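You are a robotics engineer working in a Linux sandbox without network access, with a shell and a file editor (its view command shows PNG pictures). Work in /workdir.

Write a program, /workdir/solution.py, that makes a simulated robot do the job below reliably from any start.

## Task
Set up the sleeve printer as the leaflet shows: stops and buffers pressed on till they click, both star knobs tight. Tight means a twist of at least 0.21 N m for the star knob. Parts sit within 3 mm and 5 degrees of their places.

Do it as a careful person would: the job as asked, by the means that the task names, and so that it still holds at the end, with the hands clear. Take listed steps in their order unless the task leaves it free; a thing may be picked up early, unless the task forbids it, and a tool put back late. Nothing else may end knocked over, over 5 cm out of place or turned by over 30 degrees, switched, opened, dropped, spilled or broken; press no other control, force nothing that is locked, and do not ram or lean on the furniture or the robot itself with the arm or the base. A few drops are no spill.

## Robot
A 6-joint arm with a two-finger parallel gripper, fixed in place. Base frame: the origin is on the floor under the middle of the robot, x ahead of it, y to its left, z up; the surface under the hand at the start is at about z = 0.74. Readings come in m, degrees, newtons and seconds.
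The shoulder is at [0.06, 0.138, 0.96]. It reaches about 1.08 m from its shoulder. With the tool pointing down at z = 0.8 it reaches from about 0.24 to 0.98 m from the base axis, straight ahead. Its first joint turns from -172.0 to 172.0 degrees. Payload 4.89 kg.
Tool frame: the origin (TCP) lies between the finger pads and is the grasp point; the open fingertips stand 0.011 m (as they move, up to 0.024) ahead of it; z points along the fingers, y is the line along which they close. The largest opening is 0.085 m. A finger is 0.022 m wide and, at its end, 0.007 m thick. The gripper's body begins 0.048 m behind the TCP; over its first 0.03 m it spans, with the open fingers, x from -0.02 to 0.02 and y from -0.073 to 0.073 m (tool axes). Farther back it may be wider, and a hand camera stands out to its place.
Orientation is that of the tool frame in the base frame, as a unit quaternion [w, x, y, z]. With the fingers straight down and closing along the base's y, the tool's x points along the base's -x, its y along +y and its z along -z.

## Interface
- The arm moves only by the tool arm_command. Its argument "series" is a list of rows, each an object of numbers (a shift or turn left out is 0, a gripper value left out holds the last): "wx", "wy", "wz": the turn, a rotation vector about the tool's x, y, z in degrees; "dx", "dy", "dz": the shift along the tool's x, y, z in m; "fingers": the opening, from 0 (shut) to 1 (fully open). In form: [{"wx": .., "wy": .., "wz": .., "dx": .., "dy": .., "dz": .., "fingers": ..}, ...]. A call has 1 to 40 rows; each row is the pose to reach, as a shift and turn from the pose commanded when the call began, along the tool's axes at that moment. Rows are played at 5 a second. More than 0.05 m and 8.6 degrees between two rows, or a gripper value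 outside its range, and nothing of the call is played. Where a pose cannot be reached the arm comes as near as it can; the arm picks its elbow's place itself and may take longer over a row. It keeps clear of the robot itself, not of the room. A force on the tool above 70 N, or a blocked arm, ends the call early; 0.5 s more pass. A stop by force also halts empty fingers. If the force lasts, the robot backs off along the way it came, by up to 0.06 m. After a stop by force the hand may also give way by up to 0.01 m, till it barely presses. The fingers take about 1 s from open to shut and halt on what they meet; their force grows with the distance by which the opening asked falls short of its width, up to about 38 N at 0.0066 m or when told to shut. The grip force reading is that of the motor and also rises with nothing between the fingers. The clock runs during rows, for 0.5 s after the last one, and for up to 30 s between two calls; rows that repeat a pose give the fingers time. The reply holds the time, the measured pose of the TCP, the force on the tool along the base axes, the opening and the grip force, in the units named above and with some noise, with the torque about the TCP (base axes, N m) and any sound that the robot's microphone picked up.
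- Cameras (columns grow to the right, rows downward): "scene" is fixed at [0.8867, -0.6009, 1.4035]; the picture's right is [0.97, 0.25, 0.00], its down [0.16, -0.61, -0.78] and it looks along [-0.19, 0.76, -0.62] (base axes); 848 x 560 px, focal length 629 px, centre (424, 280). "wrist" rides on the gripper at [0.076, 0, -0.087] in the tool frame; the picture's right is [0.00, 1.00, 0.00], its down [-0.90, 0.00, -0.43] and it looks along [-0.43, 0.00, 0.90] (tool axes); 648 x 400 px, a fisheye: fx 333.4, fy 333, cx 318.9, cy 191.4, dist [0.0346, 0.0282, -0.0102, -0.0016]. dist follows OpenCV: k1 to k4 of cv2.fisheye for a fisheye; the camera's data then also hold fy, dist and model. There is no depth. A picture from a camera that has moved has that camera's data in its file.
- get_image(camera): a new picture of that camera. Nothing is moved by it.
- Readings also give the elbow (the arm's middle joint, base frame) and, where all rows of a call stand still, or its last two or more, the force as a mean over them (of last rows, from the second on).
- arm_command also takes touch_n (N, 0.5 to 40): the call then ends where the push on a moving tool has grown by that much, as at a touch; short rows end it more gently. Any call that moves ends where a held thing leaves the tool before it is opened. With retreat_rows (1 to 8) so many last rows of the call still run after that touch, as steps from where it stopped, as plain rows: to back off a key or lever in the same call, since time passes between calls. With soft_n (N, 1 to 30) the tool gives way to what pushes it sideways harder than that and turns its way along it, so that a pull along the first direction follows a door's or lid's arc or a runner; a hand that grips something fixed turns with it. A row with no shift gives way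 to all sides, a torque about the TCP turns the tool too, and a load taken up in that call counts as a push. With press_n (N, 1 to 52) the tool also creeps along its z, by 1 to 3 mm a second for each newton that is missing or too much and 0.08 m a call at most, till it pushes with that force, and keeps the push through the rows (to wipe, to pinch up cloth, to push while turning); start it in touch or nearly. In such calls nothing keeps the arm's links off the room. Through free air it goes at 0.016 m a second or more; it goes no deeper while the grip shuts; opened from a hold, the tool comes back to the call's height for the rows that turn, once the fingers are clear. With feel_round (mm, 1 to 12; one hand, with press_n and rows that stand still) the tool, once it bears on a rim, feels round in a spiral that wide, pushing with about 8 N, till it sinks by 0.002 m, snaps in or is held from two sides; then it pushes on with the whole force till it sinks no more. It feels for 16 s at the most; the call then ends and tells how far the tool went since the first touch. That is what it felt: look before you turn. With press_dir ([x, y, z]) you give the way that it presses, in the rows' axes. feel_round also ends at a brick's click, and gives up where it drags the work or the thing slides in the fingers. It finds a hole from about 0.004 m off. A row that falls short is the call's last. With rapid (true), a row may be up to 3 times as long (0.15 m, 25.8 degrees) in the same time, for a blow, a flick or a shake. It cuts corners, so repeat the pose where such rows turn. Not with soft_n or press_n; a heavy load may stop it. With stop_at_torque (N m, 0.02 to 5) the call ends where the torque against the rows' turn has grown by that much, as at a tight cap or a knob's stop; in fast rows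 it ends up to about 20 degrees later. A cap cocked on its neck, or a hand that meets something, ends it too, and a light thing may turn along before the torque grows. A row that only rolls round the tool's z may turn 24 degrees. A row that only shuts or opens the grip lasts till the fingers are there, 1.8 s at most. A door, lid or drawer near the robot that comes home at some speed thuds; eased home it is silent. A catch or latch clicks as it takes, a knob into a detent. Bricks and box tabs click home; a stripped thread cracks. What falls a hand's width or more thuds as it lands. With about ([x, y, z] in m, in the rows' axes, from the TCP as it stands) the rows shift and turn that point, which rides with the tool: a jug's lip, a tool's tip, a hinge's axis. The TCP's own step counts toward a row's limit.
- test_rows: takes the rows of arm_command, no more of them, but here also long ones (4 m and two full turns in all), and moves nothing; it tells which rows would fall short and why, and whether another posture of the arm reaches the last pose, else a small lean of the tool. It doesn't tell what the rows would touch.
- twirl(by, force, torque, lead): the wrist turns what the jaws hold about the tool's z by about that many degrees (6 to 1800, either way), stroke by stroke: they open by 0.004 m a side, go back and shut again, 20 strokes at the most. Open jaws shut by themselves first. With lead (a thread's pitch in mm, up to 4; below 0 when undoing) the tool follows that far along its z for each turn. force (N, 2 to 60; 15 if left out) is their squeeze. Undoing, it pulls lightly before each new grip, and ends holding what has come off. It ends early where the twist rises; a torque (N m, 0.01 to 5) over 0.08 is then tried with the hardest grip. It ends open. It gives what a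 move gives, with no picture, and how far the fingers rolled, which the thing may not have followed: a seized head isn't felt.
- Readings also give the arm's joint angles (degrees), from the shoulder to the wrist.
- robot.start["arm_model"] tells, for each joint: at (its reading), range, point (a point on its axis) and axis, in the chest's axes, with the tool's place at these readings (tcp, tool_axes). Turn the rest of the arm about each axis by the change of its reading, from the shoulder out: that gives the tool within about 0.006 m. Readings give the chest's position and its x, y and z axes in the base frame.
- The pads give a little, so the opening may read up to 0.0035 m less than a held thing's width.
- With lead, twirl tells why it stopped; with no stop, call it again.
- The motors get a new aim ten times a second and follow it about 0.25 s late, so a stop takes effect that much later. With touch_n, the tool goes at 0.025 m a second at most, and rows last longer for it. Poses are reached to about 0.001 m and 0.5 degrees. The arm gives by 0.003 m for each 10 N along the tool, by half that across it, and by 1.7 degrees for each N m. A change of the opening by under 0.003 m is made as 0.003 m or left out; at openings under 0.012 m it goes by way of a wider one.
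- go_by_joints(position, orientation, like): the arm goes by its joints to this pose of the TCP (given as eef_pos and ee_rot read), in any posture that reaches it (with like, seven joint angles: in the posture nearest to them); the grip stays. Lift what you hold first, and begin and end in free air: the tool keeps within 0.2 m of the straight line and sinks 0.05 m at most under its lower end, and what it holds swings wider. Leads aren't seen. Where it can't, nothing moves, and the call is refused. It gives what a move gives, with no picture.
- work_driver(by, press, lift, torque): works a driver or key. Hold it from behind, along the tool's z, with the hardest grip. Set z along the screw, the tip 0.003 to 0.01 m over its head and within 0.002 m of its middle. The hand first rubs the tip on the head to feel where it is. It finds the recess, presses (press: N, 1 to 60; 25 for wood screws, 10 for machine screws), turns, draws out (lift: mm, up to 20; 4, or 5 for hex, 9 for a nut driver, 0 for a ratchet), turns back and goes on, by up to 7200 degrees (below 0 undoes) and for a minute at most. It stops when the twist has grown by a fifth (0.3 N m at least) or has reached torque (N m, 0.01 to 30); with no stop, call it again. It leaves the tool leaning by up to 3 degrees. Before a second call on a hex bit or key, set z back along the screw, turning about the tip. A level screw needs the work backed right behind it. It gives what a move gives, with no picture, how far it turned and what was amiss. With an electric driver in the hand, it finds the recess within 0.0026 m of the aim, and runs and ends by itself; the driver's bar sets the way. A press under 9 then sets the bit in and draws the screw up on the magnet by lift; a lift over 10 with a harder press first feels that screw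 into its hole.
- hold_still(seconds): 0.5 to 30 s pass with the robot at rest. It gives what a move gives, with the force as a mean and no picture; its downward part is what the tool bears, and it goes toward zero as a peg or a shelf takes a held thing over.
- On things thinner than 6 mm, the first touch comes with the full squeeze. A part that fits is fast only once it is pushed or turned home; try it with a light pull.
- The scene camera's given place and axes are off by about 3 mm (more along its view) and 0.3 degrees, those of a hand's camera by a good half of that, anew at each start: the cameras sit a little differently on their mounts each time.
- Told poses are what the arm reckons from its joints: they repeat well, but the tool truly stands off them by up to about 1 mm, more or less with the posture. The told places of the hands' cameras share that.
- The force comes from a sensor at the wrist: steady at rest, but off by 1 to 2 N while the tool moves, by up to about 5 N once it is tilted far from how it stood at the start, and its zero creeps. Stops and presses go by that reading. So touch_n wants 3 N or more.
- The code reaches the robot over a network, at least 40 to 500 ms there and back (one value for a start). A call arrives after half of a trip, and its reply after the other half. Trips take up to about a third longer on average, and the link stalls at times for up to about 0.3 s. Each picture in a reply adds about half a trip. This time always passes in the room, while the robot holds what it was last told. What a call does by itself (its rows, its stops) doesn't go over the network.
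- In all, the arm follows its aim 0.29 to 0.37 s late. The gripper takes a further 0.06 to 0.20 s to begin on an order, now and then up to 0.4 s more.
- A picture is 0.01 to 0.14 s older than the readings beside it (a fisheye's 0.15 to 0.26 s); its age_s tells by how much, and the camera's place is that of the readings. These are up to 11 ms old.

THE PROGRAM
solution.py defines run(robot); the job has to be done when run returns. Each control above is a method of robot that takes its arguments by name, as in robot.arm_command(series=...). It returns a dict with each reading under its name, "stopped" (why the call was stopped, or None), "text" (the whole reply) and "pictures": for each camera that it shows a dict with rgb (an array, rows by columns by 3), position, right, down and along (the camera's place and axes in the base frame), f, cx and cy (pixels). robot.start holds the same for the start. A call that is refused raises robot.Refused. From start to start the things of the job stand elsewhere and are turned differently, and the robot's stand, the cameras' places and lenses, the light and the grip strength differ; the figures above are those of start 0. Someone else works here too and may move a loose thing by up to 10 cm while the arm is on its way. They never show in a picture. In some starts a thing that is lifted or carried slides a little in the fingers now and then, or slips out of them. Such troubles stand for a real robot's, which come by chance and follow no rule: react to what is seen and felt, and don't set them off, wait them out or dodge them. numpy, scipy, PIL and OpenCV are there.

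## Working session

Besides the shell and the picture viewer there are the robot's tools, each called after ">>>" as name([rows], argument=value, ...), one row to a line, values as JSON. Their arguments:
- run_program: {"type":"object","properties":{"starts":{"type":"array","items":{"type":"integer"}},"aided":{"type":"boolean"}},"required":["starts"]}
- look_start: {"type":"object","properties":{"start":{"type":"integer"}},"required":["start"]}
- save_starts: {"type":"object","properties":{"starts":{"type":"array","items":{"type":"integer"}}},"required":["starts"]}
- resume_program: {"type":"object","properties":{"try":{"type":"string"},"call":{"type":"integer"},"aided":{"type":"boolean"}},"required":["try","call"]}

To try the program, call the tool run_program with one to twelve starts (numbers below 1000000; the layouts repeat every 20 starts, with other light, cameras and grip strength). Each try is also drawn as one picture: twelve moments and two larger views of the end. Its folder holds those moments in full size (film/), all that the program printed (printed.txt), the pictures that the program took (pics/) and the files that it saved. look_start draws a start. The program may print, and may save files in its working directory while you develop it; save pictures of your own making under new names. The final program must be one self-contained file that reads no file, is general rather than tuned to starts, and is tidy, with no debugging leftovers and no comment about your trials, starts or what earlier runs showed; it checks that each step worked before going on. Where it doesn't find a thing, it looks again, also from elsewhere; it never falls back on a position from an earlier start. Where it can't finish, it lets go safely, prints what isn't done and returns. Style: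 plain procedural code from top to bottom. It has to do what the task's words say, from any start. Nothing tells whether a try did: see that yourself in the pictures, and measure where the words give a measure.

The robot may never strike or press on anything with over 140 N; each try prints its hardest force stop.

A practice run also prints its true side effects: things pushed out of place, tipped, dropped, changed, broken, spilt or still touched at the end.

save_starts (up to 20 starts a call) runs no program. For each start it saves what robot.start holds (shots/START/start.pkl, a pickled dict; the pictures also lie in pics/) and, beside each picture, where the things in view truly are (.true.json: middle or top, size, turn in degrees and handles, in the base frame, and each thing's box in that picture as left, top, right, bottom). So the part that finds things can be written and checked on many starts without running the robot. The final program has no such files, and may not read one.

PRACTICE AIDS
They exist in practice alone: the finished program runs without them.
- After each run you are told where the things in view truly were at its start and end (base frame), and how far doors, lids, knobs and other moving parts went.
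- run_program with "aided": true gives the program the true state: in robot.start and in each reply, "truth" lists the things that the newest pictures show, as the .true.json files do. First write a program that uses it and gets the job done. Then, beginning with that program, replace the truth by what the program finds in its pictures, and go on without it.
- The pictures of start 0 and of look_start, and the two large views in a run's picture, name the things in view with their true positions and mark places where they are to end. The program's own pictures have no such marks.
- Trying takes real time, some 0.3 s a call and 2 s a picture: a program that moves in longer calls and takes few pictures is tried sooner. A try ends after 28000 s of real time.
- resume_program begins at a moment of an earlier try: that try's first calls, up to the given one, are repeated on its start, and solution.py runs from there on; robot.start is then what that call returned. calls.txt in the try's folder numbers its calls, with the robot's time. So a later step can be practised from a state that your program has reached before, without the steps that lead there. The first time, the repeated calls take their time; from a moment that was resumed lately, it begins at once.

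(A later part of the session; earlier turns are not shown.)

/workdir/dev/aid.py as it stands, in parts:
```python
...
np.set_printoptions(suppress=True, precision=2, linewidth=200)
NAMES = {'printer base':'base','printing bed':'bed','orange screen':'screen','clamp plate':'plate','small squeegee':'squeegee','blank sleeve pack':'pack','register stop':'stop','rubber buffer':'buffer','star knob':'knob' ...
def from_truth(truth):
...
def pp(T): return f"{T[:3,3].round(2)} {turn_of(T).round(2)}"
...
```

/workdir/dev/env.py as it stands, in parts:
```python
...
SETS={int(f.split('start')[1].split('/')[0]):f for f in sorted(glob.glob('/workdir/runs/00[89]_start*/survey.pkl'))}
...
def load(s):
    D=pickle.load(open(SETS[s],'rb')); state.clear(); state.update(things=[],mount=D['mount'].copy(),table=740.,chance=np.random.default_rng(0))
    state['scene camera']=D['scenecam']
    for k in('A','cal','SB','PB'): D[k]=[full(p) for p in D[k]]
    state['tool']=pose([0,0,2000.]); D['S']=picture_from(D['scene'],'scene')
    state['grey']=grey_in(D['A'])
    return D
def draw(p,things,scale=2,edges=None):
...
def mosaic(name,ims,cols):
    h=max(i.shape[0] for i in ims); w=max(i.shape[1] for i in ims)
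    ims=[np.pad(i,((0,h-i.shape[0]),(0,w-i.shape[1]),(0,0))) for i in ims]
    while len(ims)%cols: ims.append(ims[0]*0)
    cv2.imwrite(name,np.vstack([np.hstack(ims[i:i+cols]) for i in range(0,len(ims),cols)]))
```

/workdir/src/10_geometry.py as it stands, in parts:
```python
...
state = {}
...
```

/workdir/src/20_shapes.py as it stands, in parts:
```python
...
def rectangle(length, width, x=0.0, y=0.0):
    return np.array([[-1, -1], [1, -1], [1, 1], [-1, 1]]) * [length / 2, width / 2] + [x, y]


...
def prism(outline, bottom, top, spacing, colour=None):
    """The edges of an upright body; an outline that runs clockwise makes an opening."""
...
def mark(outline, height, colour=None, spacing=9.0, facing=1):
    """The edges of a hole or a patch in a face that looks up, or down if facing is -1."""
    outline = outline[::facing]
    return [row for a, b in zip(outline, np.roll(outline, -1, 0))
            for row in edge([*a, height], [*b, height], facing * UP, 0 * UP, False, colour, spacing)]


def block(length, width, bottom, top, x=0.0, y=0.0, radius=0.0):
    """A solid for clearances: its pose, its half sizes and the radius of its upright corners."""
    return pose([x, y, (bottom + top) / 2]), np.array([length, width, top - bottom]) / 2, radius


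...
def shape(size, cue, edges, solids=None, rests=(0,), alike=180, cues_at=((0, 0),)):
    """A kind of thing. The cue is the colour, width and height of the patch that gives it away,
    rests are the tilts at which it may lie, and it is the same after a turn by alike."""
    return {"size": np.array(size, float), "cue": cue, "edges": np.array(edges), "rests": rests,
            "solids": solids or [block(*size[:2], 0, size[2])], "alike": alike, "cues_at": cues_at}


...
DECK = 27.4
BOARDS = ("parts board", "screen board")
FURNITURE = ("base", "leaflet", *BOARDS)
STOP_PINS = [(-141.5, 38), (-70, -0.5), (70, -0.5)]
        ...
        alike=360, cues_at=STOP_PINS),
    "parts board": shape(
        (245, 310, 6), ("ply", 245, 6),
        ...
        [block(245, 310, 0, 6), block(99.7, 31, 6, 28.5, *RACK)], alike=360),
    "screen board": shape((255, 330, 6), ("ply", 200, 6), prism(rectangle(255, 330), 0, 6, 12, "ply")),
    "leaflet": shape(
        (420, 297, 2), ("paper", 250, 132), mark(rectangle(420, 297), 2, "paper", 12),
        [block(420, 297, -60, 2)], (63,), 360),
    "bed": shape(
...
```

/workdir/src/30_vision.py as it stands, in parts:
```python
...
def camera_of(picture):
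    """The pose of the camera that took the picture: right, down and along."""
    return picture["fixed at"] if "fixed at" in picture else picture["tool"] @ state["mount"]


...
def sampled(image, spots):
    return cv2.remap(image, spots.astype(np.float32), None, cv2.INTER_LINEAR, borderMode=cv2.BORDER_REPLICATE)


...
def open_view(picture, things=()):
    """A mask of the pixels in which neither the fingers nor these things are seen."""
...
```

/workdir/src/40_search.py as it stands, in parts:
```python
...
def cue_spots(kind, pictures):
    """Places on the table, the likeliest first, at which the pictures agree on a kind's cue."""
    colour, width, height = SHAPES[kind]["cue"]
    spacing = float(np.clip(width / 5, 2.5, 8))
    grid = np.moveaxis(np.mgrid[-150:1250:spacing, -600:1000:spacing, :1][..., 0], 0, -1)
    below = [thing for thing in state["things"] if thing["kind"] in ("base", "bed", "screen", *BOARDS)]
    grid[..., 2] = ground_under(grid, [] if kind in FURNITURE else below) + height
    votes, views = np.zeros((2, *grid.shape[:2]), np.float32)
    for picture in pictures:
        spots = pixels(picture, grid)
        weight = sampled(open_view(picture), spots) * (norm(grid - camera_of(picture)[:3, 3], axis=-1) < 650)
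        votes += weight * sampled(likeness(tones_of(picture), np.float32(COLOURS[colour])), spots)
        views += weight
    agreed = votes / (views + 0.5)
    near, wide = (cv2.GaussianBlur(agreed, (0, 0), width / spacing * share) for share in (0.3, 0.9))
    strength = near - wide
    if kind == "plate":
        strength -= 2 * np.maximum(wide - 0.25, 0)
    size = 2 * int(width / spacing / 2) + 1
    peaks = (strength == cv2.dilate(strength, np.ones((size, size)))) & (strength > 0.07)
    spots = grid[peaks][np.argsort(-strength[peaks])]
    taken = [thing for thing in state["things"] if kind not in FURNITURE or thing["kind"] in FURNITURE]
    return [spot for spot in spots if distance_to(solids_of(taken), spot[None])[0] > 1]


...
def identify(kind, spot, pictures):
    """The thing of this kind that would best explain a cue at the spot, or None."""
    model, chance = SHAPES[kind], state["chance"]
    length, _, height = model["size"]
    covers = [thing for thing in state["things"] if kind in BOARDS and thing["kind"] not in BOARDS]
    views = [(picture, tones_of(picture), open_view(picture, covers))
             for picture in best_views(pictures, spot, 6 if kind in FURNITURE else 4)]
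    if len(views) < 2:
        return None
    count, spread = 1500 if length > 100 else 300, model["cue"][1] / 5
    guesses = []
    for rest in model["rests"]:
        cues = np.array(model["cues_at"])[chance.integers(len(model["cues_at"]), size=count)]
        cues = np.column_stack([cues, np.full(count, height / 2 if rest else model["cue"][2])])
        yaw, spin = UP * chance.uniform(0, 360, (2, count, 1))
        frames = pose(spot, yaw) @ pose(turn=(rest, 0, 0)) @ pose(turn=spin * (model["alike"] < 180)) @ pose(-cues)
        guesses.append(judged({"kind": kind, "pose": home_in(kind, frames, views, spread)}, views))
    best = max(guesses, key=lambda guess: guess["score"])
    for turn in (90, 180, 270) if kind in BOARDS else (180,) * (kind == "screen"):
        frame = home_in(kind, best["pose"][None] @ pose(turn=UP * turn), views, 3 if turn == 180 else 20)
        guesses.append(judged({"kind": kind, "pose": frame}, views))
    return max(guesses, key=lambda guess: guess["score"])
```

```bash
cd /workdir; cat dev/env.py dev/t5.py dev/t6.py dev/t7.py dev/t8.py dev/exp1.py dev/truth.py dev/show.py; nproc; free -g; ls; ls runs
```

```text
import glob,pickle,sys,time
exec(''.join(open(f).read() for f in sorted(glob.glob('/workdir/src/*.py')))+open('/workdir/dev/aid.py').read())
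SETS={int(f.split('start')[1].split('/')[0]):f for f in sorted(glob.glob('/workdir/runs/00[89]_start*/survey.pkl'))}
def full(p):
    state['tool']=p['tool']; state['opening']=p['opening']; return picture_from(p['lens'])
def load(s):
    D=pickle.load(open(SETS[s],'rb')); state.clear(); state.update(things=[],mount=D['mount'].copy(),table=740.,chance=np.random.default_rng(0))
    state['scene camera']=D['scenecam']
    for k in('A','cal','SB','PB'): D[k]=[full(p) for p in D[k]]
    state['tool']=pose([0,0,2000.]); D['S']=picture_from(D['scene'],'scene')
    state['grey']=grey_in(D['A'])
    return D
def draw(p,things,scale=2,edges=None):
    im=cv2.resize(p['lens']['rgb'].astype(np.uint8)[:,:,::-1],None,fx=scale,fy=scale,interpolation=cv2.INTER_CUBIC)
    for t in things:
        E=SHAPES[t['kind']]['edges'] if edges is None else edges
        pts,_,shown,_=outline_in(p,E,t['pose'])
        if shown.any():
            shown[shown]=~hidden(p,pts[shown],[t])
            for u in pixels(p,pts[shown]): cv2.circle(im,tuple(((u+.5)*scale-.5).round().astype(int).tolist()),1,(0,0,255),-1)
    return im
def crop(im,p,c,r,scale):
    u=((pixels(p,np.array([c]))[0]+.5)*scale).astype(int)
    return np.pad(im,((2000,2000),(2000,2000),(0,0)))[u[1]+2000-r:u[1]+2000+r,u[0]+2000-r:u[0]+2000+r]
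def mosaic(name,ims,cols):
    h=max(i.shape[0] for i in ims); w=max(i.shape[1] for i in ims)
    ims=[np.pad(i,((0,h-i.shape[0]),(0,w-i.shape[1]),(0,0))) for i in ims]
    while len(ims)%cols: ims.append(ims[0]*0)
    cv2.imwrite(name,np.vstack([np.hstack(ims[i:i+cols]) for i in range(0,len(ims),cols)]))
exec(open('/workdir/dev/env.py').read())
REF=pickle.load(open('dev/ref.pkl','rb'))
N={'base':1,'leaflet':1,'screen':1,'bed':1,'pack':1,'squeegee':1,'parts board':1,'screen board':1,'stop':3,'buffer':2,'knob':2,'plate':2}
rec=[]
for s in map(int,sys.argv[2:]):
    D=load(s)
    for k,n in N.items():
        pics=D['A'] if k=='base' else D['A']+D['cal']+D['PB']+D['SB'] if k in FURNITURE else D['A']+D['PB']+D['SB']
        t0=time.time(); spots=cue_spots(k,pics); got=0; extra=0
        for i,sp in enumerate(spots[:14]):
            t=identify(k,sp,pics)
            if t is None: continue
            R=[r for r in REF[s] if r['kind']==k]; m=middle_of(t)
            r=min(R,key=lambda r:norm(middle_of(r)-m)) if R else None
            d=norm((middle_of(r)-m)[:2]) if r else 0
            dy=(np.degrees(np.arctan2(*(inv(r['pose'])@t['pose'])[[1,0],0]))+SHAPES[k]['alike']/2)%SHAPES[k]['alike']-SHAPES[k]['alike']/2 if r and r['tilt']<30 else 0
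            dup=any(o['kind']==k and norm(middle_of(o)-m)<10 for o in state['things'])
            good=d<8 and abs(dy)<8 and got<n and not dup
            if k=='leaflet': good=t['share']>0.5 and not got
            if not dup: rec.append(dict(t,s=s,i=i,d=d,dy=dy,good=good,gap=gap_below(t),rt=r['tilt'] if r else 0))
            if good: state['things'].append(t); got+=1
            extra+=got==n
            if extra>2: break
        if got<n: print(s,k,'MISSING',len(spots))
pickle.dump(rec,open(sys.argv[1],'wb'))
exec(open('/workdir/dev/env.py').read())
R=pickle.load(open('v/r1.pkl','rb'))+pickle.load(open('v/r2.pkl','rb'))
for k in SHAPES:
    for g in (True,False):
        r=[x for x in R if x['kind']==k and x['good']==g]
        if r:
            f=(lambda a:np.sort(a)[:3]) if g else (lambda a:np.sort(a)[-3:])
            print(f"{k:12s}",'good' if g else 'bad ',len(r),'share',f([x['share'] for x in r]),'col',f([x['colour'] for x in r]),'score',f([x['score']/max(x['count'],30) for x in r]),'sum',f([x['share']+x['score']/max(x['count'],30) for x in r]),*(('rank',max(x['i'] for x in r),'d',round(max(x['d'] for x in r),1),'gap',np.percentile([x['gap'] for x in r],[0,100])) if g else ()))
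print([(x['s'],x['kind'],round(tilt_of(x['pose'])),x['rt']) for x in R if x['good'] and x['kind']!='leaflet' and abs(tilt_of(x['pose'])-x['rt'])>5])
exec(open('/workdir/dev/env.py').read())
REF=pickle.load(open('dev/ref.pkl','rb'))
R=pickle.load(open('v/r1.pkl','rb'))+pickle.load(open('v/r2.pkl','rb'))
ims=[]
for s,k in [(10,'stop'),(16,'stop'),(16,'plate'),(12,'pack'),(18,'pack')]:
    D=load(s); pics=D['A']+D['PB']+D['SB']; order=list(dict.fromkeys(x['kind'] for x in R))
    state['things']=[x for x in R if x['s']==s and x['good'] and x['kind']!=k and (k!='pack' or x['kind'] in('base','leaflet'))]
    spots=np.array(cue_spots(k,pics))
    for r in REF[s]:
        if r['kind']==k and not any(x['s']==s and x['good'] and x['kind']==k and norm(middle_of(x)-middle_of(r))<10 for x in R):
            m=middle_of(r); d=norm((spots-m)[:,:2],axis=1); i=d.argmin(); print(s,k,m,'rank',i,'d',d[i],spots[i],len(best_views(pics,m,9)))
            print([(x['i'],round(x['d']),round(x['share'],2)) for x in R if x['s']==s and x['kind']==k])
            t=identify(k,spots[i],pics)
            if t: print(pp(t['pose']),t['share'],t['score']/t['count'])
for s in (0,14,17):
    D=load(s); pics=D['A']+D['cal']+D['PB']+D['SB']
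    L=max([x for x in R if x['s']==s and x['kind']=='leaflet'],key=lambda x:x['score']); print(s,pp(L['pose']),L['share'])
    for p in sorted(pics,key=lambda p:-outline_in(p,SHAPES['leaflet']['edges'],L['pose'])[2].sum())[:3]: ims.append(draw(p,[L],0.9))
mosaic('v/a.png',ims,3)
exec(open('/workdir/dev/env.py').read())
print({tuple(pickle.load(open(f'shots/{s}/start.pkl','rb'))['pictures']['scene'].keys()) for s in range(20)})
D=load(17); pics=D['A']+D['cal']+D['PB']+D['SB']
best=None
for lean in (55,57,59,60,61,63):
    L=265/np.sin(np.radians(lean)); SHAPES['leaflet']['edges']=np.array(mark(rectangle(420,L),2,'paper',12))
    T=pose([644,440,740],UP*-50)@pose([0,-96.5,0],[lean,0,0])@pose([0,L/2,-2])
    f=fit(dict(kind='leaflet',pose=T),pics+[D['S']],(8,8,1,0,0,2),(12,8,5,3,2)); print(lean,round(L),round(f['share'],2),pp(inv(T)@f['pose']))
    if best is None or f['share']>best[0]['share']: best=f,SHAPES['leaflet']['edges']
f,SHAPES['leaflet']['edges']=best
mosaic('v/a.png',[draw(p,[f],1) for p in (D['S'],D['A'][3])],2)
for s in SETS:
    D=load(s); T=tones_of(D['S']); print(s,D['S']['grey'],end=' ')
def measure(th,views,dist=200,free=(3,3,3,0,0,3)):
    pics=[]
    for az in views:
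        hop(view_of(middle_of(th),az,dist),85,z=860); pics.append(take_picture())
    f=fit(th,pics,free); print(th['kind'],pp(th['pose']),'->',pp(f['pose']),np.round(f['shares'],2),f['counts']); th['pose']=f['pose']
def best_flip(T):
    F=T@pose(turn=(0,0,180)); return T if abs(roll_of(T))<abs(roll_of(F)) else F
def grab(th,x,y,tipz,width,turn=0,flip=None,squeeze=0):
    G=th['pose']@pose([x,y,tipz+finger_reach(width)],[0,180,0])@pose(turn=(0,0,turn))
    G=best_flip(G) if flip is None else G@pose(turn=(0,0,flip))
    hop(moved(G,UP*40),width+12); settle_at(moved(G,UP*40))
    r=shift_by(UP*(G[2,3]-state['tool'][2,3]),touch_n=6); 
    r=command([pose()]*6,squeeze); print('grip',brief(r))
    p=take_picture(); f=fit(th,[p],(2,2,0,0,0,2)); H=inv(state['tool'])@f['pose']; print('in hand',pp(H),f['share'])
    r=shift_by(UP*50); print('lifted',brief(r)); state['things'].remove(th) if any(t is th for t in state['things']) else None
    return H
def check(th,H):
    p=take_picture(); th['pose']=state['tool']@H; f=fit(th,[p],(2,2,2,2,2,2)); print('check',pp(inv(state['tool'])@f['pose']),f['share'],f['counts']); return inv(state['tool'])@f['pose']
def drop(th):
    state['things'][:]=[t for t in state['things'] if t is not th]
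def over(seat,H,sym,z,**k):
    c=[seat@pose([0,0,z],[0,0,a])@inv(H) for a in sym]; T=min(c,key=lambda T:abs(roll_of(T)))
    hop(T,z=920,step=35); t=time.time(); settle_at(T,H[:3,3],**k); print('over',pp(inv(seat)@state['tool']@H)); return T
def run(robot):
    begin(robot); W=from_truth(robot.start['truth'])
    by=lambda k:[t for t in W if t['kind']==k]
    base=by('base')[0]; state['things']=[base]
    dev_calibrate(base); B=base['pose']
    rel=lambda seat,H: print('   rel',pp(inv(seat)@state['tool']@H))
    th=by('bed')[0]; measure(th,(135,225),260)
    H=grab(th,0,0,3,56); seat=B@pose([0,38,DECK]); over(seat,H,(0,180),14,turn_tolerance=0.1); check(th,H)
    print(brief(shift_by(-UP*16,step=3,touch_n=6))); rel(seat,H)
    set_opening(66); shift_by(UP*60); th['pose']=seat; state['things'].append(th)
    for kind,pins in (('stop',STOP_PINS),('buffer',BUFFER_PINS)):
        for th,pin in zip(by(kind),pins):
            measure(th,(135,225)); th['pose']=pose(th['pose'][:3,3])
            H=grab(th,3.5 if kind=='stop' else 0,0,4,18,flip=0); seat=B@pose([*pin,DECK])
            sym=[0] if pin[1]>30 else [90]
            over(seat,H,sym,14); check(th,H)
            print(brief(shift_by(-UP*15,step=3,touch_n=5))); rel(seat,H)
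            print(brief(command([pose()]*10,press_n=15))); rel(seat,H)
            print(brief(command([pose()]*10,press_n=30))); rel(seat,H); check(th,H)
            print(brief(set_opening(26))); shift_by(UP*60); th['pose']=seat
            p=take_picture(); f=fit(th,[p],(0,0,4,0,0,0)); print('seated?',pp(inv(seat)@f['pose']),f['share']); state['things'].append(th)
    th=by('screen')[0]; measure(th,(135,225),280)
    H=grab(th,0,62.5,5,25); seat=B@pose([0,38,HINGE_TOP]); check(th,H); over(seat,H,(0,),52,turn_tolerance=0.1); H2=check(th,H)
    print(brief(shift_by(-UP*54,step=3,touch_n=8))); rel(seat,H)
    set_opening(35); shift_by(UP*70); th['pose']=seat; state['things'].append(th)
    for th,pin in zip(by('plate'),STUDS):
        measure(th,(135,225))
        H=grab(th,0,0,1.5,24); seat=B@pose([*pin,HINGE_TOP+22]); over(seat,H,(0,180),28); check(th,H)
        print(brief(shift_by(-UP*30,step=3,touch_n=6))); rel(seat,H)
        set_opening(32); shift_by(UP*60); th['pose']=seat; state['things'].append(th)
    for th,pin in zip(by('knob'),STUDS):
        measure(th,(135,225))
        H=grab(th,0,0,9,30); seat=B@pose([*pin,HINGE_TOP+31]); over(seat,H,(0,60,120,180,240,300),19); check(th,H)
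        print(brief(shift_by(-UP*20,step=3,touch_n=5))); rel(seat,H)
        for i in range(5):
            r=note(robot.twirl(by=1800,lead=1.25,torque=0.3)); print(brief(r)); rel(seat,H)
            if 'twist' in r['text'] or r['stopped']: break
        set_opening(45); shift_by(UP*60); take_picture()
    th=by('pack')[0]; measure(th,(135,225),260)
    H=grab(th,0,0,3,44,squeeze=41); seat=B@pose([*CRADLE,DECK]); over(seat,H,(0,180),14,turn_tolerance=0.15); check(th,H)
    print(brief(shift_by(-UP*16,step=3,touch_n=6))); rel(seat,H)
    set_opening(54); shift_by(UP*60)
    th=by('squeegee')[0]; measure(th,(135,225),240)
    H=grab(th,0,0,50,17); take_picture('scene'); seat=B@pose([*SLOT,DECK]); over(seat,H,(0,180),28,turn_tolerance=0.15); check(th,H); take_picture('scene')
    print(brief(shift_by(-UP*30,step=3,touch_n=6))); rel(seat,H)
    set_opening(30); shift_by(UP*100); take_picture(); take_picture('scene')
import json,numpy as np,sys
for s in range(20):
    d={}
    for cam in('scene','wrist'):
        for t in json.load(open(f'shots/{s}/pics/000_{cam}.true.json'))['things'] if isinstance(json.load(open(f'shots/{s}/pics/000_{cam}.true.json')),dict) else json.load(open(f'shots/{s}/pics/000_{cam}.true.json')):
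            d[(t['name'],tuple(t['centre']))]=t
    ab={'printer base':'B','printing bed':'bed','orange screen':'scr','clamp plate':'pl','small squeegee':'sq','blank sleeve pack':'pk','register stop':'st','rubber buffer':'bu','star knob':'kn','press parts board':'PB','screen board':'SB'}
    out=[]
    for (n,c),t in sorted(d.items()):
        if n=='hinge plate': continue
        c=np.array(c)*1000
        out.append(f"{ab.get(n,n[:5])}({c[0]:.0f},{c[1]:.0f},{c[2]:.0f};{t['yaw']:.0f}"+(f" T{t['tilt']:.0f}" if t['tilt']>1 else '')+")")
    print(s,' '.join(out))
import sys,pickle,cv2,numpy as np
# show.py out cols scale files...
out,cols,sc=sys.argv[1],int(sys.argv[2]),float(sys.argv[3])
ims=[]
for f in sys.argv[4:]:
    flip=f.startswith('!'); f=f.lstrip('!')
    im=pickle.load(open(f,'rb'))['pic']['rgb'][:,:,::-1] if f.endswith('pkl') else cv2.imread(f)
    if flip: im=im[::-1,::-1]
    im=cv2.resize(im,None,fx=sc,fy=sc,interpolation=cv2.INTER_CUBIC if sc>1 else cv2.INTER_AREA)
    cv2.putText(im,f.split('/')[-1][:-4],(5,18),0,0.6,(0,0,255),1)
    ims.append(im)
h=max(i.shape[0] for i in ims); w=max(i.shape[1] for i in ims)
ims=[np.pad(i,((0,h-i.shape[0]),(0,w-i.shape[1]),(0,0))) for i in ims]
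while len(ims)%cols: ims.append(ims[0]*0)
cv2.imwrite(out,np.vstack([np.hstack(ims[i:i+cols]) for i in range(0,len(ims),cols)]))
2
               total        used        free      shared  buff/cache   available
Mem:               3           0           3           0           0           3
Swap:              0           0           0
dev
pics
runs
shots
solution.py
src
start0
v
002_start0
003_start0
004_start11
005_start11
006_start2
007_start0
007_start11
008_start0
008_start1
008_start10
008_start11
008_start12
008_start14
008_start15
008_start2
008_start4
008_start5
008_start8
008_start9
009_start16
009_start17
009_start18
009_start27
```

```bash
cd /workdir; python3 dev/truth.py | cut -c1-420
```

```text
0 pk(914,-115,756;-132) pl(781,-99,750;-75) pl(977,45,750;-168) scr(297,562,757;46) PB(841,-14,754;-45) B(605,216,765;-45) bed(452,429,755;52) st(752,-157,749;-117) st(880,-19,755;-20) st(926,14,755;-175) bu(632,-57,749;141 T88) bu(839,-35,756;159) sq(887,110,788;-45) kn(817,58,758;-170) kn(870,28,758;135)
1 pk(960,-161,756;45) pl(814,-39,750;-25) pl(847,-91,750;-160) scr(360,424,757;47) B(675,145,765;-45) bed(512,343,755;47) st(814,-151,755;-99) st(839,-200,755;-159) st(1036,-28,755;-11) bu(748,-154,750;38) bu(870,-158,756;161) sq(958,39,788;-45) kn(859,1,758;-149) kn(924,-30,758;-64)
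2 pk(1008,-244,756;18) pl(816,-152,750;-43) pl(874,-207,750;-43) scr(336,396,757;-136 T4) B(640,39,765;-45) bed(457,244,755;33) st(744,-236,755;-32) st(798,-297,755;127) st(945,-162,755;-46) bu(796,-187,756;-176) bu(842,-275,756;107) SB(395,277,743;-48) sq(928,-77,788;-43) kn(855,-119,758;92) kn(891,-156,758;143)
3 pk(833,-253,756;-143) pl(733,-84,750;-47) pl(788,-142,750;-47) scr(245,416,757;84) B(569,110,765;-45) bed(428,311,755;49) st(651,-116,755;-74) st(712,-170,755;-93) st(794,-96,755;119) bu(838,-164,756;136) bu(945,-91,756;-180) sq(850,-15,788;-47) kn(773,-22,758;-160) kn(882,-89,758;-154)
4 pk(960,-161,756;45) pl(885,45,750;119) pl(922,-99,750;-82) scr(385,508,757;106 T2) B(675,145,765;-45) bed(535,336,755;47) st(839,-187,755;-16) st(865,-143,755;12) st(1018,-16,755;-30) bu(775,-180,750;-126) bu(815,-117,756;48) sq(958,39,788;-45) kn(751,-117,758;35) kn(924,-12,758;-70)
5 pk(933,-251,756;36) pl(844,-104,750;-45) pl(900,-161,750;-45) scr(432,481,757;54) B(650,46,765;133) bed(524,316,755;46) st(757,-177,755;135) st(821,-217,755;-47) st(1006,-115,755;-156) bu(791,-231,756;39) bu(831,-158,756;147) sq(958,-32,788;-45) kn(887,-60,758;135) kn(940,-113,758;135)
6 pk(1013,-143,756;-142) pl(808,-69,750;-45) pl(878,-158,750;133) scr(405,400,757;44) B(640,110,765;-45) bed(502,301,755;44) st(759,-179,755;135) st(829,-206,755;176) st(855,-15,755;126) bu(699,-186,749;134 T88) bu(820,-139,756;-49) SB(437,367,743;-46) sq(923,4,788;-45) kn(761,-116,758;62) kn(928,-77,758;70)
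7 pk(925,-126,756;45) pl(829,-112,750;168) pl(1015,9,750;83) scr(360,490,757;46) B(640,180,765;-45) bed(458,393,755;46) st(783,-131,755;-139) st(789,-204,749;160 T87) st(868,-43,755;48) bu(798,-69,756;135) bu(807,16,756;122) sq(923,74,788;-45) kn(851,68,758;-101) kn(880,16,758;114)
8 pk(766,-149,756;43) pl(620,1,750;-50) pl(723,-54,750;-45) scr(177,515,757;-81) B(499,180,765;-45) bed(306,351,755;40) st(537,-91,749;133 T88) st(617,-108,755;135) st(703,-92,755;-60) bu(614,-57,756;70) bu(744,-98,756;33) sq(781,74,788;-45) kn(743,45,758;112) kn(801,-21,758;88)
9 pk(957,-142,756;93) pl(823,-68,750;-48) pl(830,-247,750;-87) scr(308,408,757;-143) PB(841,-85,754;-45) B(605,145,765;-45) bed(413,330,755;43) st(723,-144,755;135) st(761,-181,755;135) st(762,-54,755;99) bu(677,-48,752;25 T66) bu(792,-134,756;-172) sq(887,39,788;-45) kn(795,25,758;163) kn(870,-42,758;135)
10 pk(890,-20,756;45) pl(749,111,750;27) pl(829,52,750;-45) scr(338,673,757;-151) PB(841,57,754;-45) B(605,286,765;-45) bed(441,483,755;44) st(680,66,755;-152) st(793,-28,755;6) st(930,117,755;48) bu(776,23,756;-113) bu(782,199,749;40 T88) sq(887,180,788;-45) kn(817,152,758;135) kn(903,76,758;147)
11 pk(1020,9,756;55) pl(793,-11,750;31) pl(880,-68,750;127) scr(298,465,757;-145) B(640,180,765;-45) bed(478,425,755;40) st(786,-203,749;-61 T87) st(833,-89,755;33) st(862,-114,755;119) bu(673,-54,749;-139 T88) bu(781,-150,756;-148) sq(923,74,788;-45) kn(825,100,754;48 T90) kn(880,8,758;48)
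12 pk(938,-272,756;49) pl(813,-152,750;-41) pl(859,-203,750;-130) scr(299,339,757;17) B(660,17,765;-134) bed(542,212,754;62 T5) st(761,-263,755;-22) st(776,-196,755;-114) st(904,-125,755;89) bu(801,-80,750;128) bu(915,-207,756;127) sq(923,-72,788;-41) kn(869,-266,758;-28) kn(1029,-133,758;-89)
13 pk(948,-38,756;-142) pl(793,22,750;48) pl(849,-21,750;-26) scr(314,576,757;157 T2) B(605,216,765;-45) bed(435,383,755;45) st(661,-40,755;-166) st(728,-79,755;69) st(784,-35,755;-134) bu(820,-59,756;126) bu(965,74,756;-108) SB(370,448,743;-45) sq(887,110,788;-45) kn(817,81,758;135) kn(905,33,758;23)
14 pk(938,-176,755;83 T4) pl(870,28,750;119) pl(882,-61,750;47) scr(380,558,757;21) B(675,216,765;-45) bed(498,393,755;51) st(746,-63,755;40) st(846,-34,755;145) st(972,-12,755;141) bu(832,-121,756;172) bu(1040,50,756;-106) SB(426,451,743;-39) sq(958,110,788;-45) kn(800,-50,758;141) kn(874,115,758;72)
15 pk(891,-133,756;-174) pl(865,16,750;-45) pl(869,121,750;102) scr(341,584,757;-146) B(642,240,765;45) bed(487,458,755;54) st(750,30,755;-36) st(781,-63,755;109) st(837,-11,755;114) bu(707,41,753;54 T20) bu(743,-42,756;137) sq(923,145,788;-45) kn(776,-5,758;-47) kn(1006,4,758;107)
16 pk(867,-124,756;49) pl(703,-100,750;-150 T13) pl(847,-51,750;-42) scr(327,579,757;-74) B(605,216,765;-45) bed(449,395,755;47) st(666,-24,755;69) st(783,-112,755;138) st(790,-67,755;72) bu(769,16,756;-175) bu(839,54,756;-45) SB(382,458,743;-43) sq(887,110,788;-45) kn(793,82,758;176) kn(870,28,758;135)
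17 pk(757,-180,756;44) pl(618,-42,750;74) pl(712,-139,750;-12) scr(114,453,757;164 T2) B(463,145,765;-45) print(644,440,873;-50) bed(293,306,755;42) st(553,-122,755;134) st(660,-190,755;2) st(680,-102,755;47) bu(556,-57,749;60 T88) bu(640,-157,756;-67) sq(756,20,788;-46) kn(662,12,758;-38) kn(726,-49,758;-180)
18 pk(945,-91,755;42 T11) pl(738,2,750;-45) pl(832,-57,750;62) scr(352,545,757;-125) B(569,180,765;-45) bed(396,386,755;44) st(615,-74,755;-145) st(688,-108,755;135) st(775,-54,755;-72) bu(689,-32,756;135) bu(783,-95,756;31) SB(331,452,743;-46) sq(852,74,788;-45) kn(677,-152,752;127) kn(719,-71,758;-50)
19 pk(925,-267,756;45) pl(786,-120,750;172) pl(829,-170,750;85) scr(375,321,757;48) B(640,39,765;-45) bed(485,208,755;-133) st(759,-250,755;135) st(799,-313,755;-171) st(847,-273,755;19) bu(673,-231,750;162) bu(923,-191,756;160) sq(923,-67,788;-45) kn(799,-226,758;42) kn(996,-105,758;44)
```

View /workdir/start0/pics/000_scene.png

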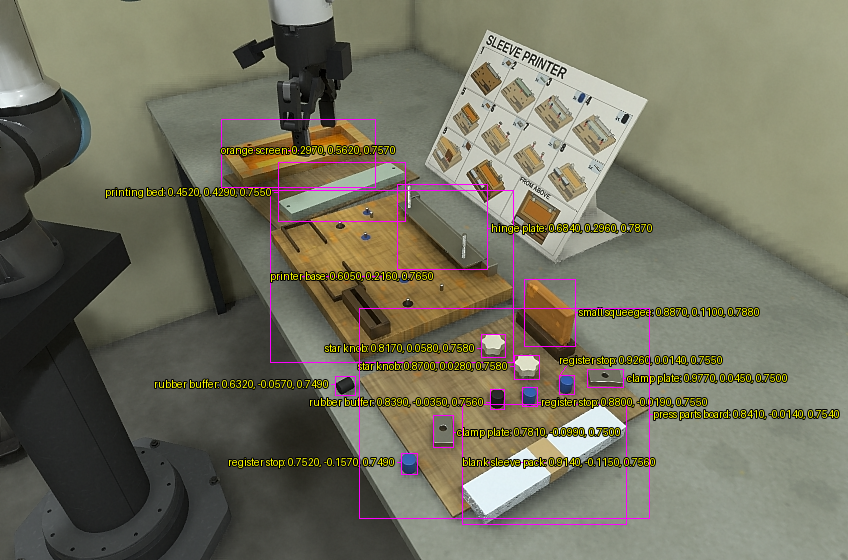

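```bash
cd /workdir; ls pics v | head -80; ls runs/002_start0 runs/003_start0 runs/003_start0/pics | head -80
```

```text
pics:

v:
a.png
b.png
m0.png
m12.png
m16.png
m4.png
m8.png
o1.txt
o2.txt
r1.pkl
r2.pkl
runs/002_start0:
calls.txt
film
film.png
l0.pkl
pics
printed.txt
s0.pkl
solution.py

runs/003_start0:
b00.pkl
b01.pkl
b02.pkl
b03.pkl
b04.pkl
b05.pkl
b06.pkl
b07.pkl
b08.pkl
b09.pkl
b10.pkl
b11.pkl
b12.pkl
b13.pkl
b14.pkl
b15.pkl
b16.pkl
b17.pkl
b18.pkl
b19.pkl
b20.pkl
b21.pkl
b22.pkl
b23.pkl
b24.pkl
b25.pkl
calls.txt
film
film.png
l0.pkl
l1.pkl
l2.pkl
pics
printed.txt
solution.py

runs/003_start0/pics:
000_scene.json
000_scene.png
000_wrist.json
000_wrist.png
005_wrist.json
005_wrist.png
009_wrist.json
009_wrist.png
013_wrist.json
013_wrist.png
019_wrist.json
019_wrist.png
023_wrist.json
023_wrist.png
027_wrist.json
027_wrist.png
030_wrist.json
030_wrist.png
034_wrist.json
034_wrist.png
038_wrist.json
038_wrist.png
042_wrist.json
042_wrist.png
045_wrist.json
045_wrist.png
049_wrist.json
049_wrist.png
053_wrist.json
053_wrist.png
057_wrist.json
057_wrist.png
```

```bash
cd /workdir; python3 dev/show.py v/a.png 2 1.3 runs/003_start0/pics/005_wrist.png runs/003_start0/pics/009_wrist.png runs/003_start0/pics/013_wrist.png runs/003_start0/pics/019_wrist.png
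```

```text
(no output)
```

View /workdir/v/a.png

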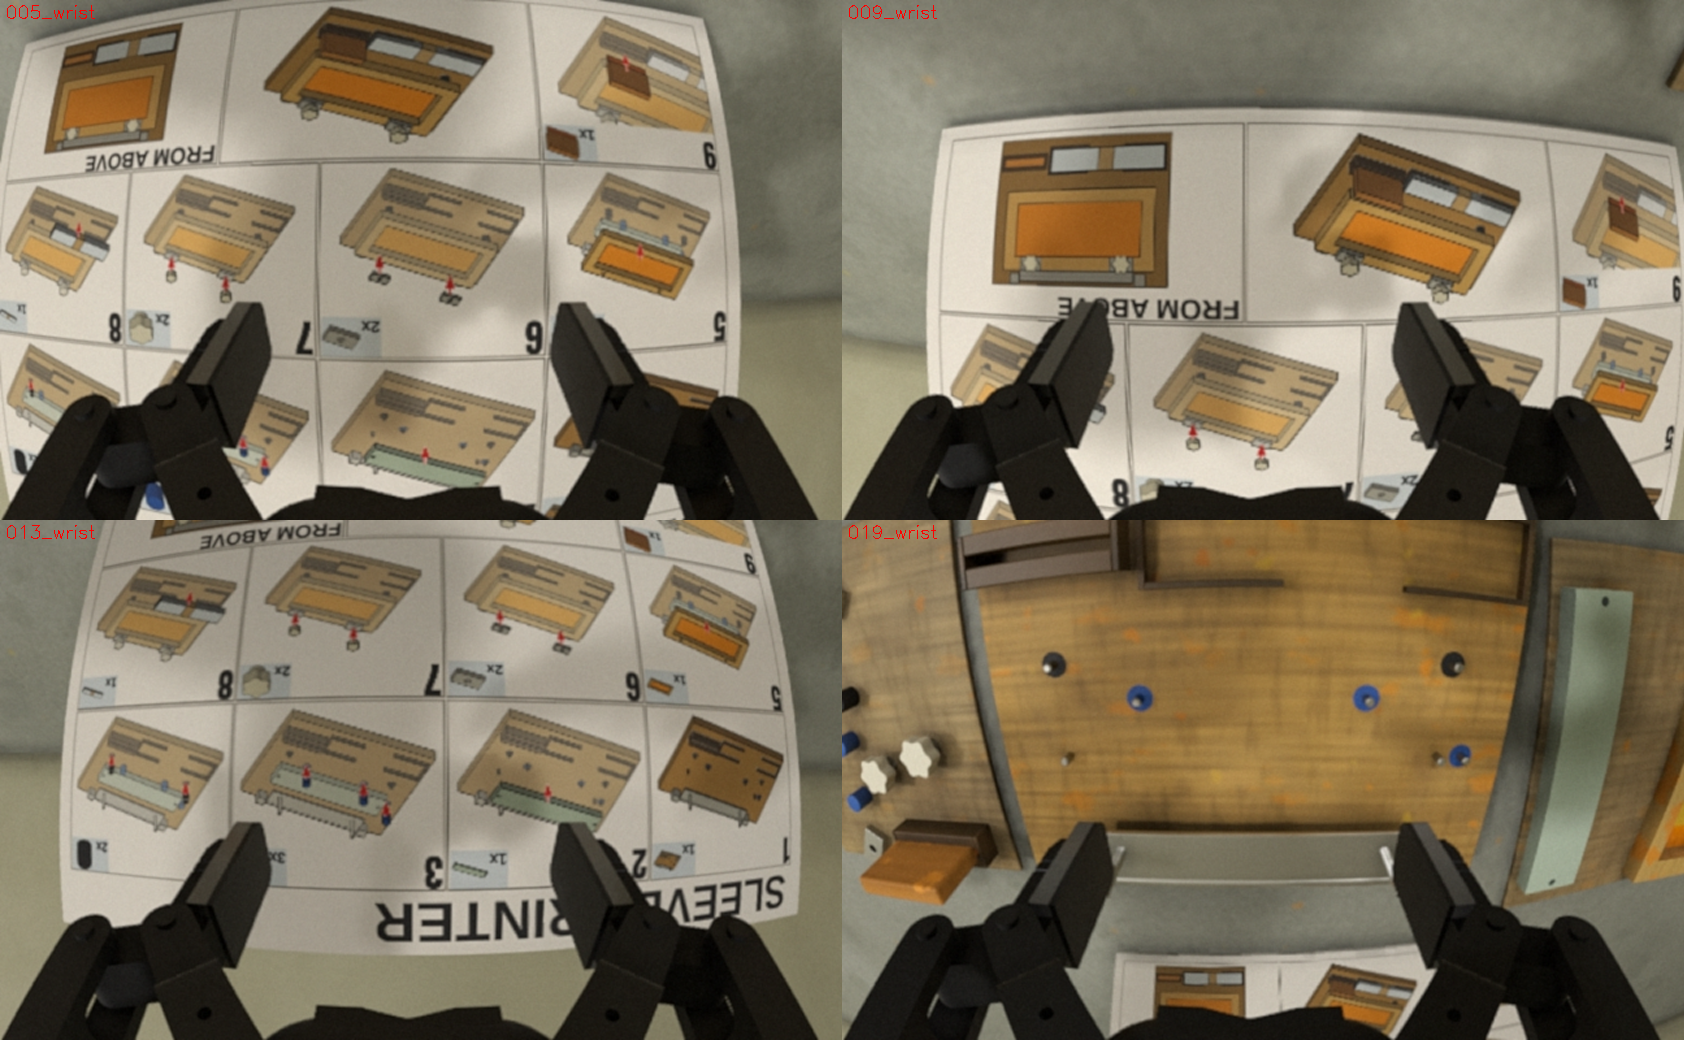

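```bash
cd /workdir; grep -n -i -E "snap|twist|twirl|roll" runs/006_start2/printed.txt | cut -c1-620 | head -12; python3 - <<'E'
import pickle
d=pickle.load(open('shots/0/start.pkl','rb'))
print({k:(v if k not in('pictures','arm_model','text') else '..') for k,v in d.items()})
print({k:v for k,v in d['pictures']['wrist'].items() if k!='rgb'})
print(d['arm_model'])
E
```

```text
65:t: 302.2 | eef_pos: [0.5352, 0.1113, 0.7911] | force: [-4.4, -0.3, 29.0] | mean force: [-3.66, 0.41, 25.75] | wrist_torque: [0.28, 0.03, -0.06] | width: 0.018 | grip_force: 30.1 | heard: snap
80:t: 344.4 | eef_pos: [0.7117, -0.0659, 0.7929] | force: [-5.8, 2.7, 31.1] | mean force: [-4.94, 2.13, 26.96] | wrist_torque: [0.08, -0.03, -0.03] | width: 0.0176 | grip_force: 29.9 | heard: snap
118:t: 605.2 | eef_pos: [0.6472, 0.1743, 0.8546] | force: [-0.8, -0.3, 1.3] | mean force: [-0.75, -0.34, 1.06] | wrist_torque: [0.04, -0.11, 0.0] | width: 0.0428 | grip_force: 0.0 | stops so far: 1, the hardest at 103 N | fingers rolled: 1060.0 | strokes: 7
120:t: 670.9 | eef_pos: [0.6466, 0.1738, 0.852] | force: [-0.5, -0.3, 1.0] | mean force: [-0.93, -0.23, 1.17] | wrist_torque: [0.05, -0.07, 0.0] | width: 0.0439 | grip_force: 0.0 | stops so far: 1, the hardest at 103 N | fingers rolled: 900.0 | strokes: 6
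122:t: 706.4 | eef_pos: [0.6473, 0.1739, 0.8516] | force: [-0.9, -0.8, 0.1] | mean force: [-1.11, -0.73, 0.2] | wrist_torque: [0.11, -0.12, 0.0] | width: 0.0439 | grip_force: 0.1 | stops so far: 1, the hardest at 103 N | fingers rolled: 200.0 | strokes: 4 | stopped: the twist at the wrist rose to the torque asked for STOP the twist at the wrist rose to the torque asked for
132:t: 813.7 | eef_pos: [0.7748, 0.0472, 0.8561] | force: [-1.1, -0.4, 0.6] | mean force: [-1.08, -0.31, 0.53] | wrist_torque: [0.07, -0.15, -0.01] | width: 0.0428 | grip_force: 0.1 | stops so far: 1, the hardest at 103 N | fingers rolled: 1070.0 | strokes: 7
134:t: 879.7 | eef_pos: [0.7743, 0.0467, 0.8558] | force: [-1.1, -0.1, 0.9] | mean force: [-0.98, 0.07, 0.68] | wrist_torque: [0.03, -0.15, -0.01] | width: 0.0439 | grip_force: 0.0 | stops so far: 1, the hardest at 103 N | fingers rolled: 900.0 | strokes: 6
136:t: 915.2 | eef_pos: [0.7746, 0.047, 0.855] | force: [-0.4, 0.0, 0.5] | mean force: [-0.74, -0.33, 0.77] | wrist_torque: [0.02, -0.05, -0.01] | width: 0.0439 | grip_force: 0.0 | stops so far: 1, the hardest at 103 N | fingers rolled: 191.0 | strokes: 4 | stopped: the twist at the wrist rose to the torque asked for STOP the twist at the wrist rose to the torque asked for
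{'stopped': None, 'text': '..', 't': 0.0, 'eef_pos': [0.544, 0.1334, 1.0259], 'ee_rot': [0.0, 0.0, 1.0, 0.0], 'force': [0.0, 0.0, 0.0], 'wrist_torque': [0.0, 0.0, 0.0], 'width': 0.0853, 'grip_force': 0.1, 'joint angles': [-0.1, 1.3, 0.0, 106.1, 107.4, 90.0, -0.1], 'elbow': [0.0699, 0.007, 1.3851], 'chest position': [-0.0, -0.0, 0.9601], 'chest axes': [[1.0, 0.0, 0.0], [0.0, 1.0, 0.0], [0.0, 0.0, 1.0]], 'pictures': '..', 'arm_model': '..'}
{'position': array([0.4676, 0.133 , 1.1123]), 'right': array([1.9e-03, 1.0e+00, 7.0e-04]), 'down': array([ 0.9024, -0.002 ,  0.4309]), 'along': array([ 4.309e-01, -1.000e-04, -9.024e-01]), 'f': 333.4, 'cx': 318.9, 'cy': 191.4, 'fy': 333.0, 'dist': array([ 0.0346,  0.0282, -0.0102, -0.0016]), 'model': 'fisheye', 'age_s': 0.22}
{'at': [-0.07, 1.3, 0.0, 106.06, 107.36, 90.02, -0.06], 'range': [[-170.0, 170.0], [-95.0, 112.0], [0.0, 0.0], [2.0, 164.0], [-66.0, 273.0], [-170.0, 170.0], [-175.0, 175.0]], 'point': [[0.06, 0.0, 0.0], [0.0602, 0.138, 0.0], [0.0602, 0.138, 0.0], [0.0697, 0.007, 0.4249], [0.4438, 0.0065, 0.3079], [0.444, 0.1335, 0.3079], [0.544, 0.1334, 0.2079]], 'axis': [[0.0, 0.0, 1.0], [0.0012, 1.0, 0.0], [0.0, 0.0, 0.0], [0.0012, 1.0, 0.0], [-0.0012, -1.0, 0.0], [-1.0, 0.0012, 0.0], [0.0, -0.0003, -1.0]], 'slides': [False, False, False, False, False, False, False], 'tcp': [0.544, 0.1333, 0.0659], 'tool_axes': [[-1.0, 0.0002, 0.0], [0.0002, 1.0, -0.0003], [0.0, -0.0003, -1.0]]}
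```

```bash
cd /workdir; python3 - <<'E'
import re
p='src/20_shapes.py'; s=open(p).read()
s=s.replace('''        (420, 297, 2), ("paper", 250, 132), mark(rectangle(420, 297), 2, "paper", 12),
        [block(420, 297, -60, 2)], (63,), 360),''','''        (420, 306, 2), ("paper", 250, 135), mark(rectangle(420, 306), 2, "paper", 12),
        [block(420, 306, -60, 2)], (60,), 360),''')
s=s.replace('''    "screen board": shape((255, 330, 6), ("ply", 200, 6), prism(rectangle(255, 330), 0, 6, 12, "ply")),\n''','')
s=s.replace('''BOARDS = ("parts board", "screen board")
FURNITURE = ("base", "leaflet", *BOARDS)''','''FURNITURE = ("base", "leaflet", "board")''')
s=s.replace('"parts board": shape(','"board": shape(')
open(p,'w').write(s)
p='src/40_search.py'; s=open(p).read()
s=s.replace('("base", "bed", "screen", *BOARDS)','("base", "board", "bed", "screen")')
s=s.replace('''        weight = sampled(open_view(picture), spots) * (norm(grid - camera_of(picture)[:3, 3], axis=-1) < 650)''',
'''        sharp = norm(grid - camera_of(picture)[:3, 3], axis=-1) < picture["lens"]["f"] * 2.6 * (1 if "fixed at" in picture else 0.75)
        weight = sampled(open_view(picture), spots) * sharp''')
s=s.replace('''if kind in BOARDS and thing["kind"] not in BOARDS]''','''if kind == "board"]''')
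s=s.replace('if kind in BOARDS else','if kind == "board" else')
s=s.replace('if len(views) < 2:','if len(views) < (1 if kind == "leaflet" else 2):')
open(p,'w').write(s)
p='dev/aid.py'; s=open(p).read()
s=s.replace("'press parts board':'parts board','screen board':'screen board'","'press parts board':'board'")
open(p,'w').write(s)
E
cat > dev/t9.py <<'E'
exec(open('/workdir/dev/env.py').read())
ims=[]
for s in SETS:
    D=load(s); state['things']=[dict(kind='base',pose=D['base'])]
    t0=time.time(); pics=[D['S']]; spots=cue_spots('leaflet',pics); out=[]
    for sp in spots[:3]:
        t=identify('leaflet',sp,pics)
        if t: out.append(t)
    b=max(out,key=lambda t:t['score'])
    print(s,len(spots),[(round(t['share'],2),round(t['score']/max(t['count'],30),2),round(t['colour'],2)) for t in out],pp(inv(D['base'])@b['pose'])[:30],round(time.time()-t0,1))
    ims.append(draw(D['S'],[b],1)[:330,300:])
mosaic('v/a.png',[cv2.resize(i,None,fx=.7,fy=.7,interpolation=cv2.INTER_AREA) for i in ims],4)
E
OMP_NUM_THREADS=1 python3 dev/t9.py
```

```text
0 3 [(np.float64(0.89), np.float64(1.19), np.float64(0.97)), (np.float64(0.89), np.float64(1.19), np.float64(0.97)), (np.float64(0.31), np.float64(-0.04), np.float64(0.26))] [-81.   339.11 128.39] [60.14  0.3
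1 4 [(np.float64(0.49), np.float64(0.02), np.float64(0.45)), (np.float64(0.69), np.float64(1.08), np.float64(0.98))] [-42.91 321.13 131.67] [59.88  0.2
10 3 [(np.float64(0.7), np.float64(0.54), np.float64(0.69)), (np.float64(0.75), np.float64(1.17), np.float64(0.94)), (np.float64(0.43), np.float64(-0.01), np.float64(0.27))] [-107.93  326.02  131.92] [60. 0.3
11 3 [(np.float64(0.66), np.float64(1.12), np.float64(0.93)), (np.float64(0.48), np.float64(0.24), np.float64(0.16)), (np.float64(0.53), np.float64(-0.05), np.float64(0.17))] [ 14.16 345.06 133.16] [59.81  0.3
12 2 [(np.float64(0.71), np.float64(1.11), np.float64(0.96)), (np.float64(0.45), np.float64(-0.03), np.float64(0.28))] [-300.51  -53.76  122.86] [47. 0.2
14 4 [(np.float64(0.84), np.float64(1.15), np.float64(0.96)), (np.float64(0.12), np.float64(-0.42), np.float64(0.37)), (np.float64(0.45), np.float64(-0.12), np.float64(0.47))] [  9.17 337.81 123.75] [59.66  0.3
15 4 [(np.float64(0.74), np.float64(1.18), np.float64(1.0)), (np.float64(0.62), np.float64(0.14), np.float64(0.25)), (np.float64(0.47), np.float64(0.02), np.float64(0.13))] [343.8   -1.6  128.24] [ 48.59 0.3
2 2 [(np.float64(0.6), np.float64(1.02), np.float64(0.83)), (np.float64(0.73), np.float64(0.08), np.float64(0.31))] [ 24.19 328.7  126.06] [59.77  0.2
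4 3 [(np.float64(0.8), np.float64(1.22), np.float64(0.99)), (np.float64(0.49), np.float64(0.02), np.float64(0.29)), (np.float64(0.46), np.float64(0.08), np.float64(0.08))] [-28.67 339.01 127.07] [59.79  0.3
5 4 [(np.float64(0.4), np.float64(0.12), np.float64(0.34)), (np.float64(0.61), np.float64(0.94), np.float64(0.95)), (np.float64(0.7), np.float64(0.88), np.float64(0.96))] [  -6.78 -347.74  120.01] [  5 0.3
8 4 [(np.float64(0.66), np.float64(1.0), np.float64(0.81)), (np.float64(0.47), np.float64(0.2), np.float64(0.56))] [-51.44 294.47 134.51] [59.91  0.2
9 3 [(np.float64(0.91), np.float64(0.73), np.float64(0.76)), (np.float64(0.91), np.float64(0.73), np.float64(0.76)), (np.float64(0.33), np.float64(0.18), np.float64(0.48))] [-38.66 309.61 124.47] [60.25  0.3
16 3 [(np.float64(0.91), np.float64(0.56), np.float64(0.77)), (np.float64(0.87), np.float64(0.7), np.float64(0.81)), (np.float64(0.39), np.float64(-0.0), np.float64(0.07))] [-70.12 359.18 125.64] [59.9   0.3
17 5 [(np.float64(0.65), np.float64(0.26), np.float64(0.5)), (np.float64(0.9), np.float64(0.79), np.float64(0.8)), (np.float64(0.64), np.float64(0.83), np.float64(0.69))] [-85.57 323.59 134.4 ] [60.08  0.3
18 3 [(np.float64(0.6), np.float64(1.12), np.float64(0.93)), (np.float64(0.46), np.float64(0.11), np.float64(0.66)), (np.float64(0.53), np.float64(0.22), np.float64(0.73))] [ 42.08 339.43 134.07] [59.97  0.3
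27 2 [(np.float64(0.59), np.float64(0.96), np.float64(0.81)), (np.float64(0.49), np.float64(0.03), np.float64(0.4))] [-54.09 334.36 126.71] [ 59.75 0.2
```

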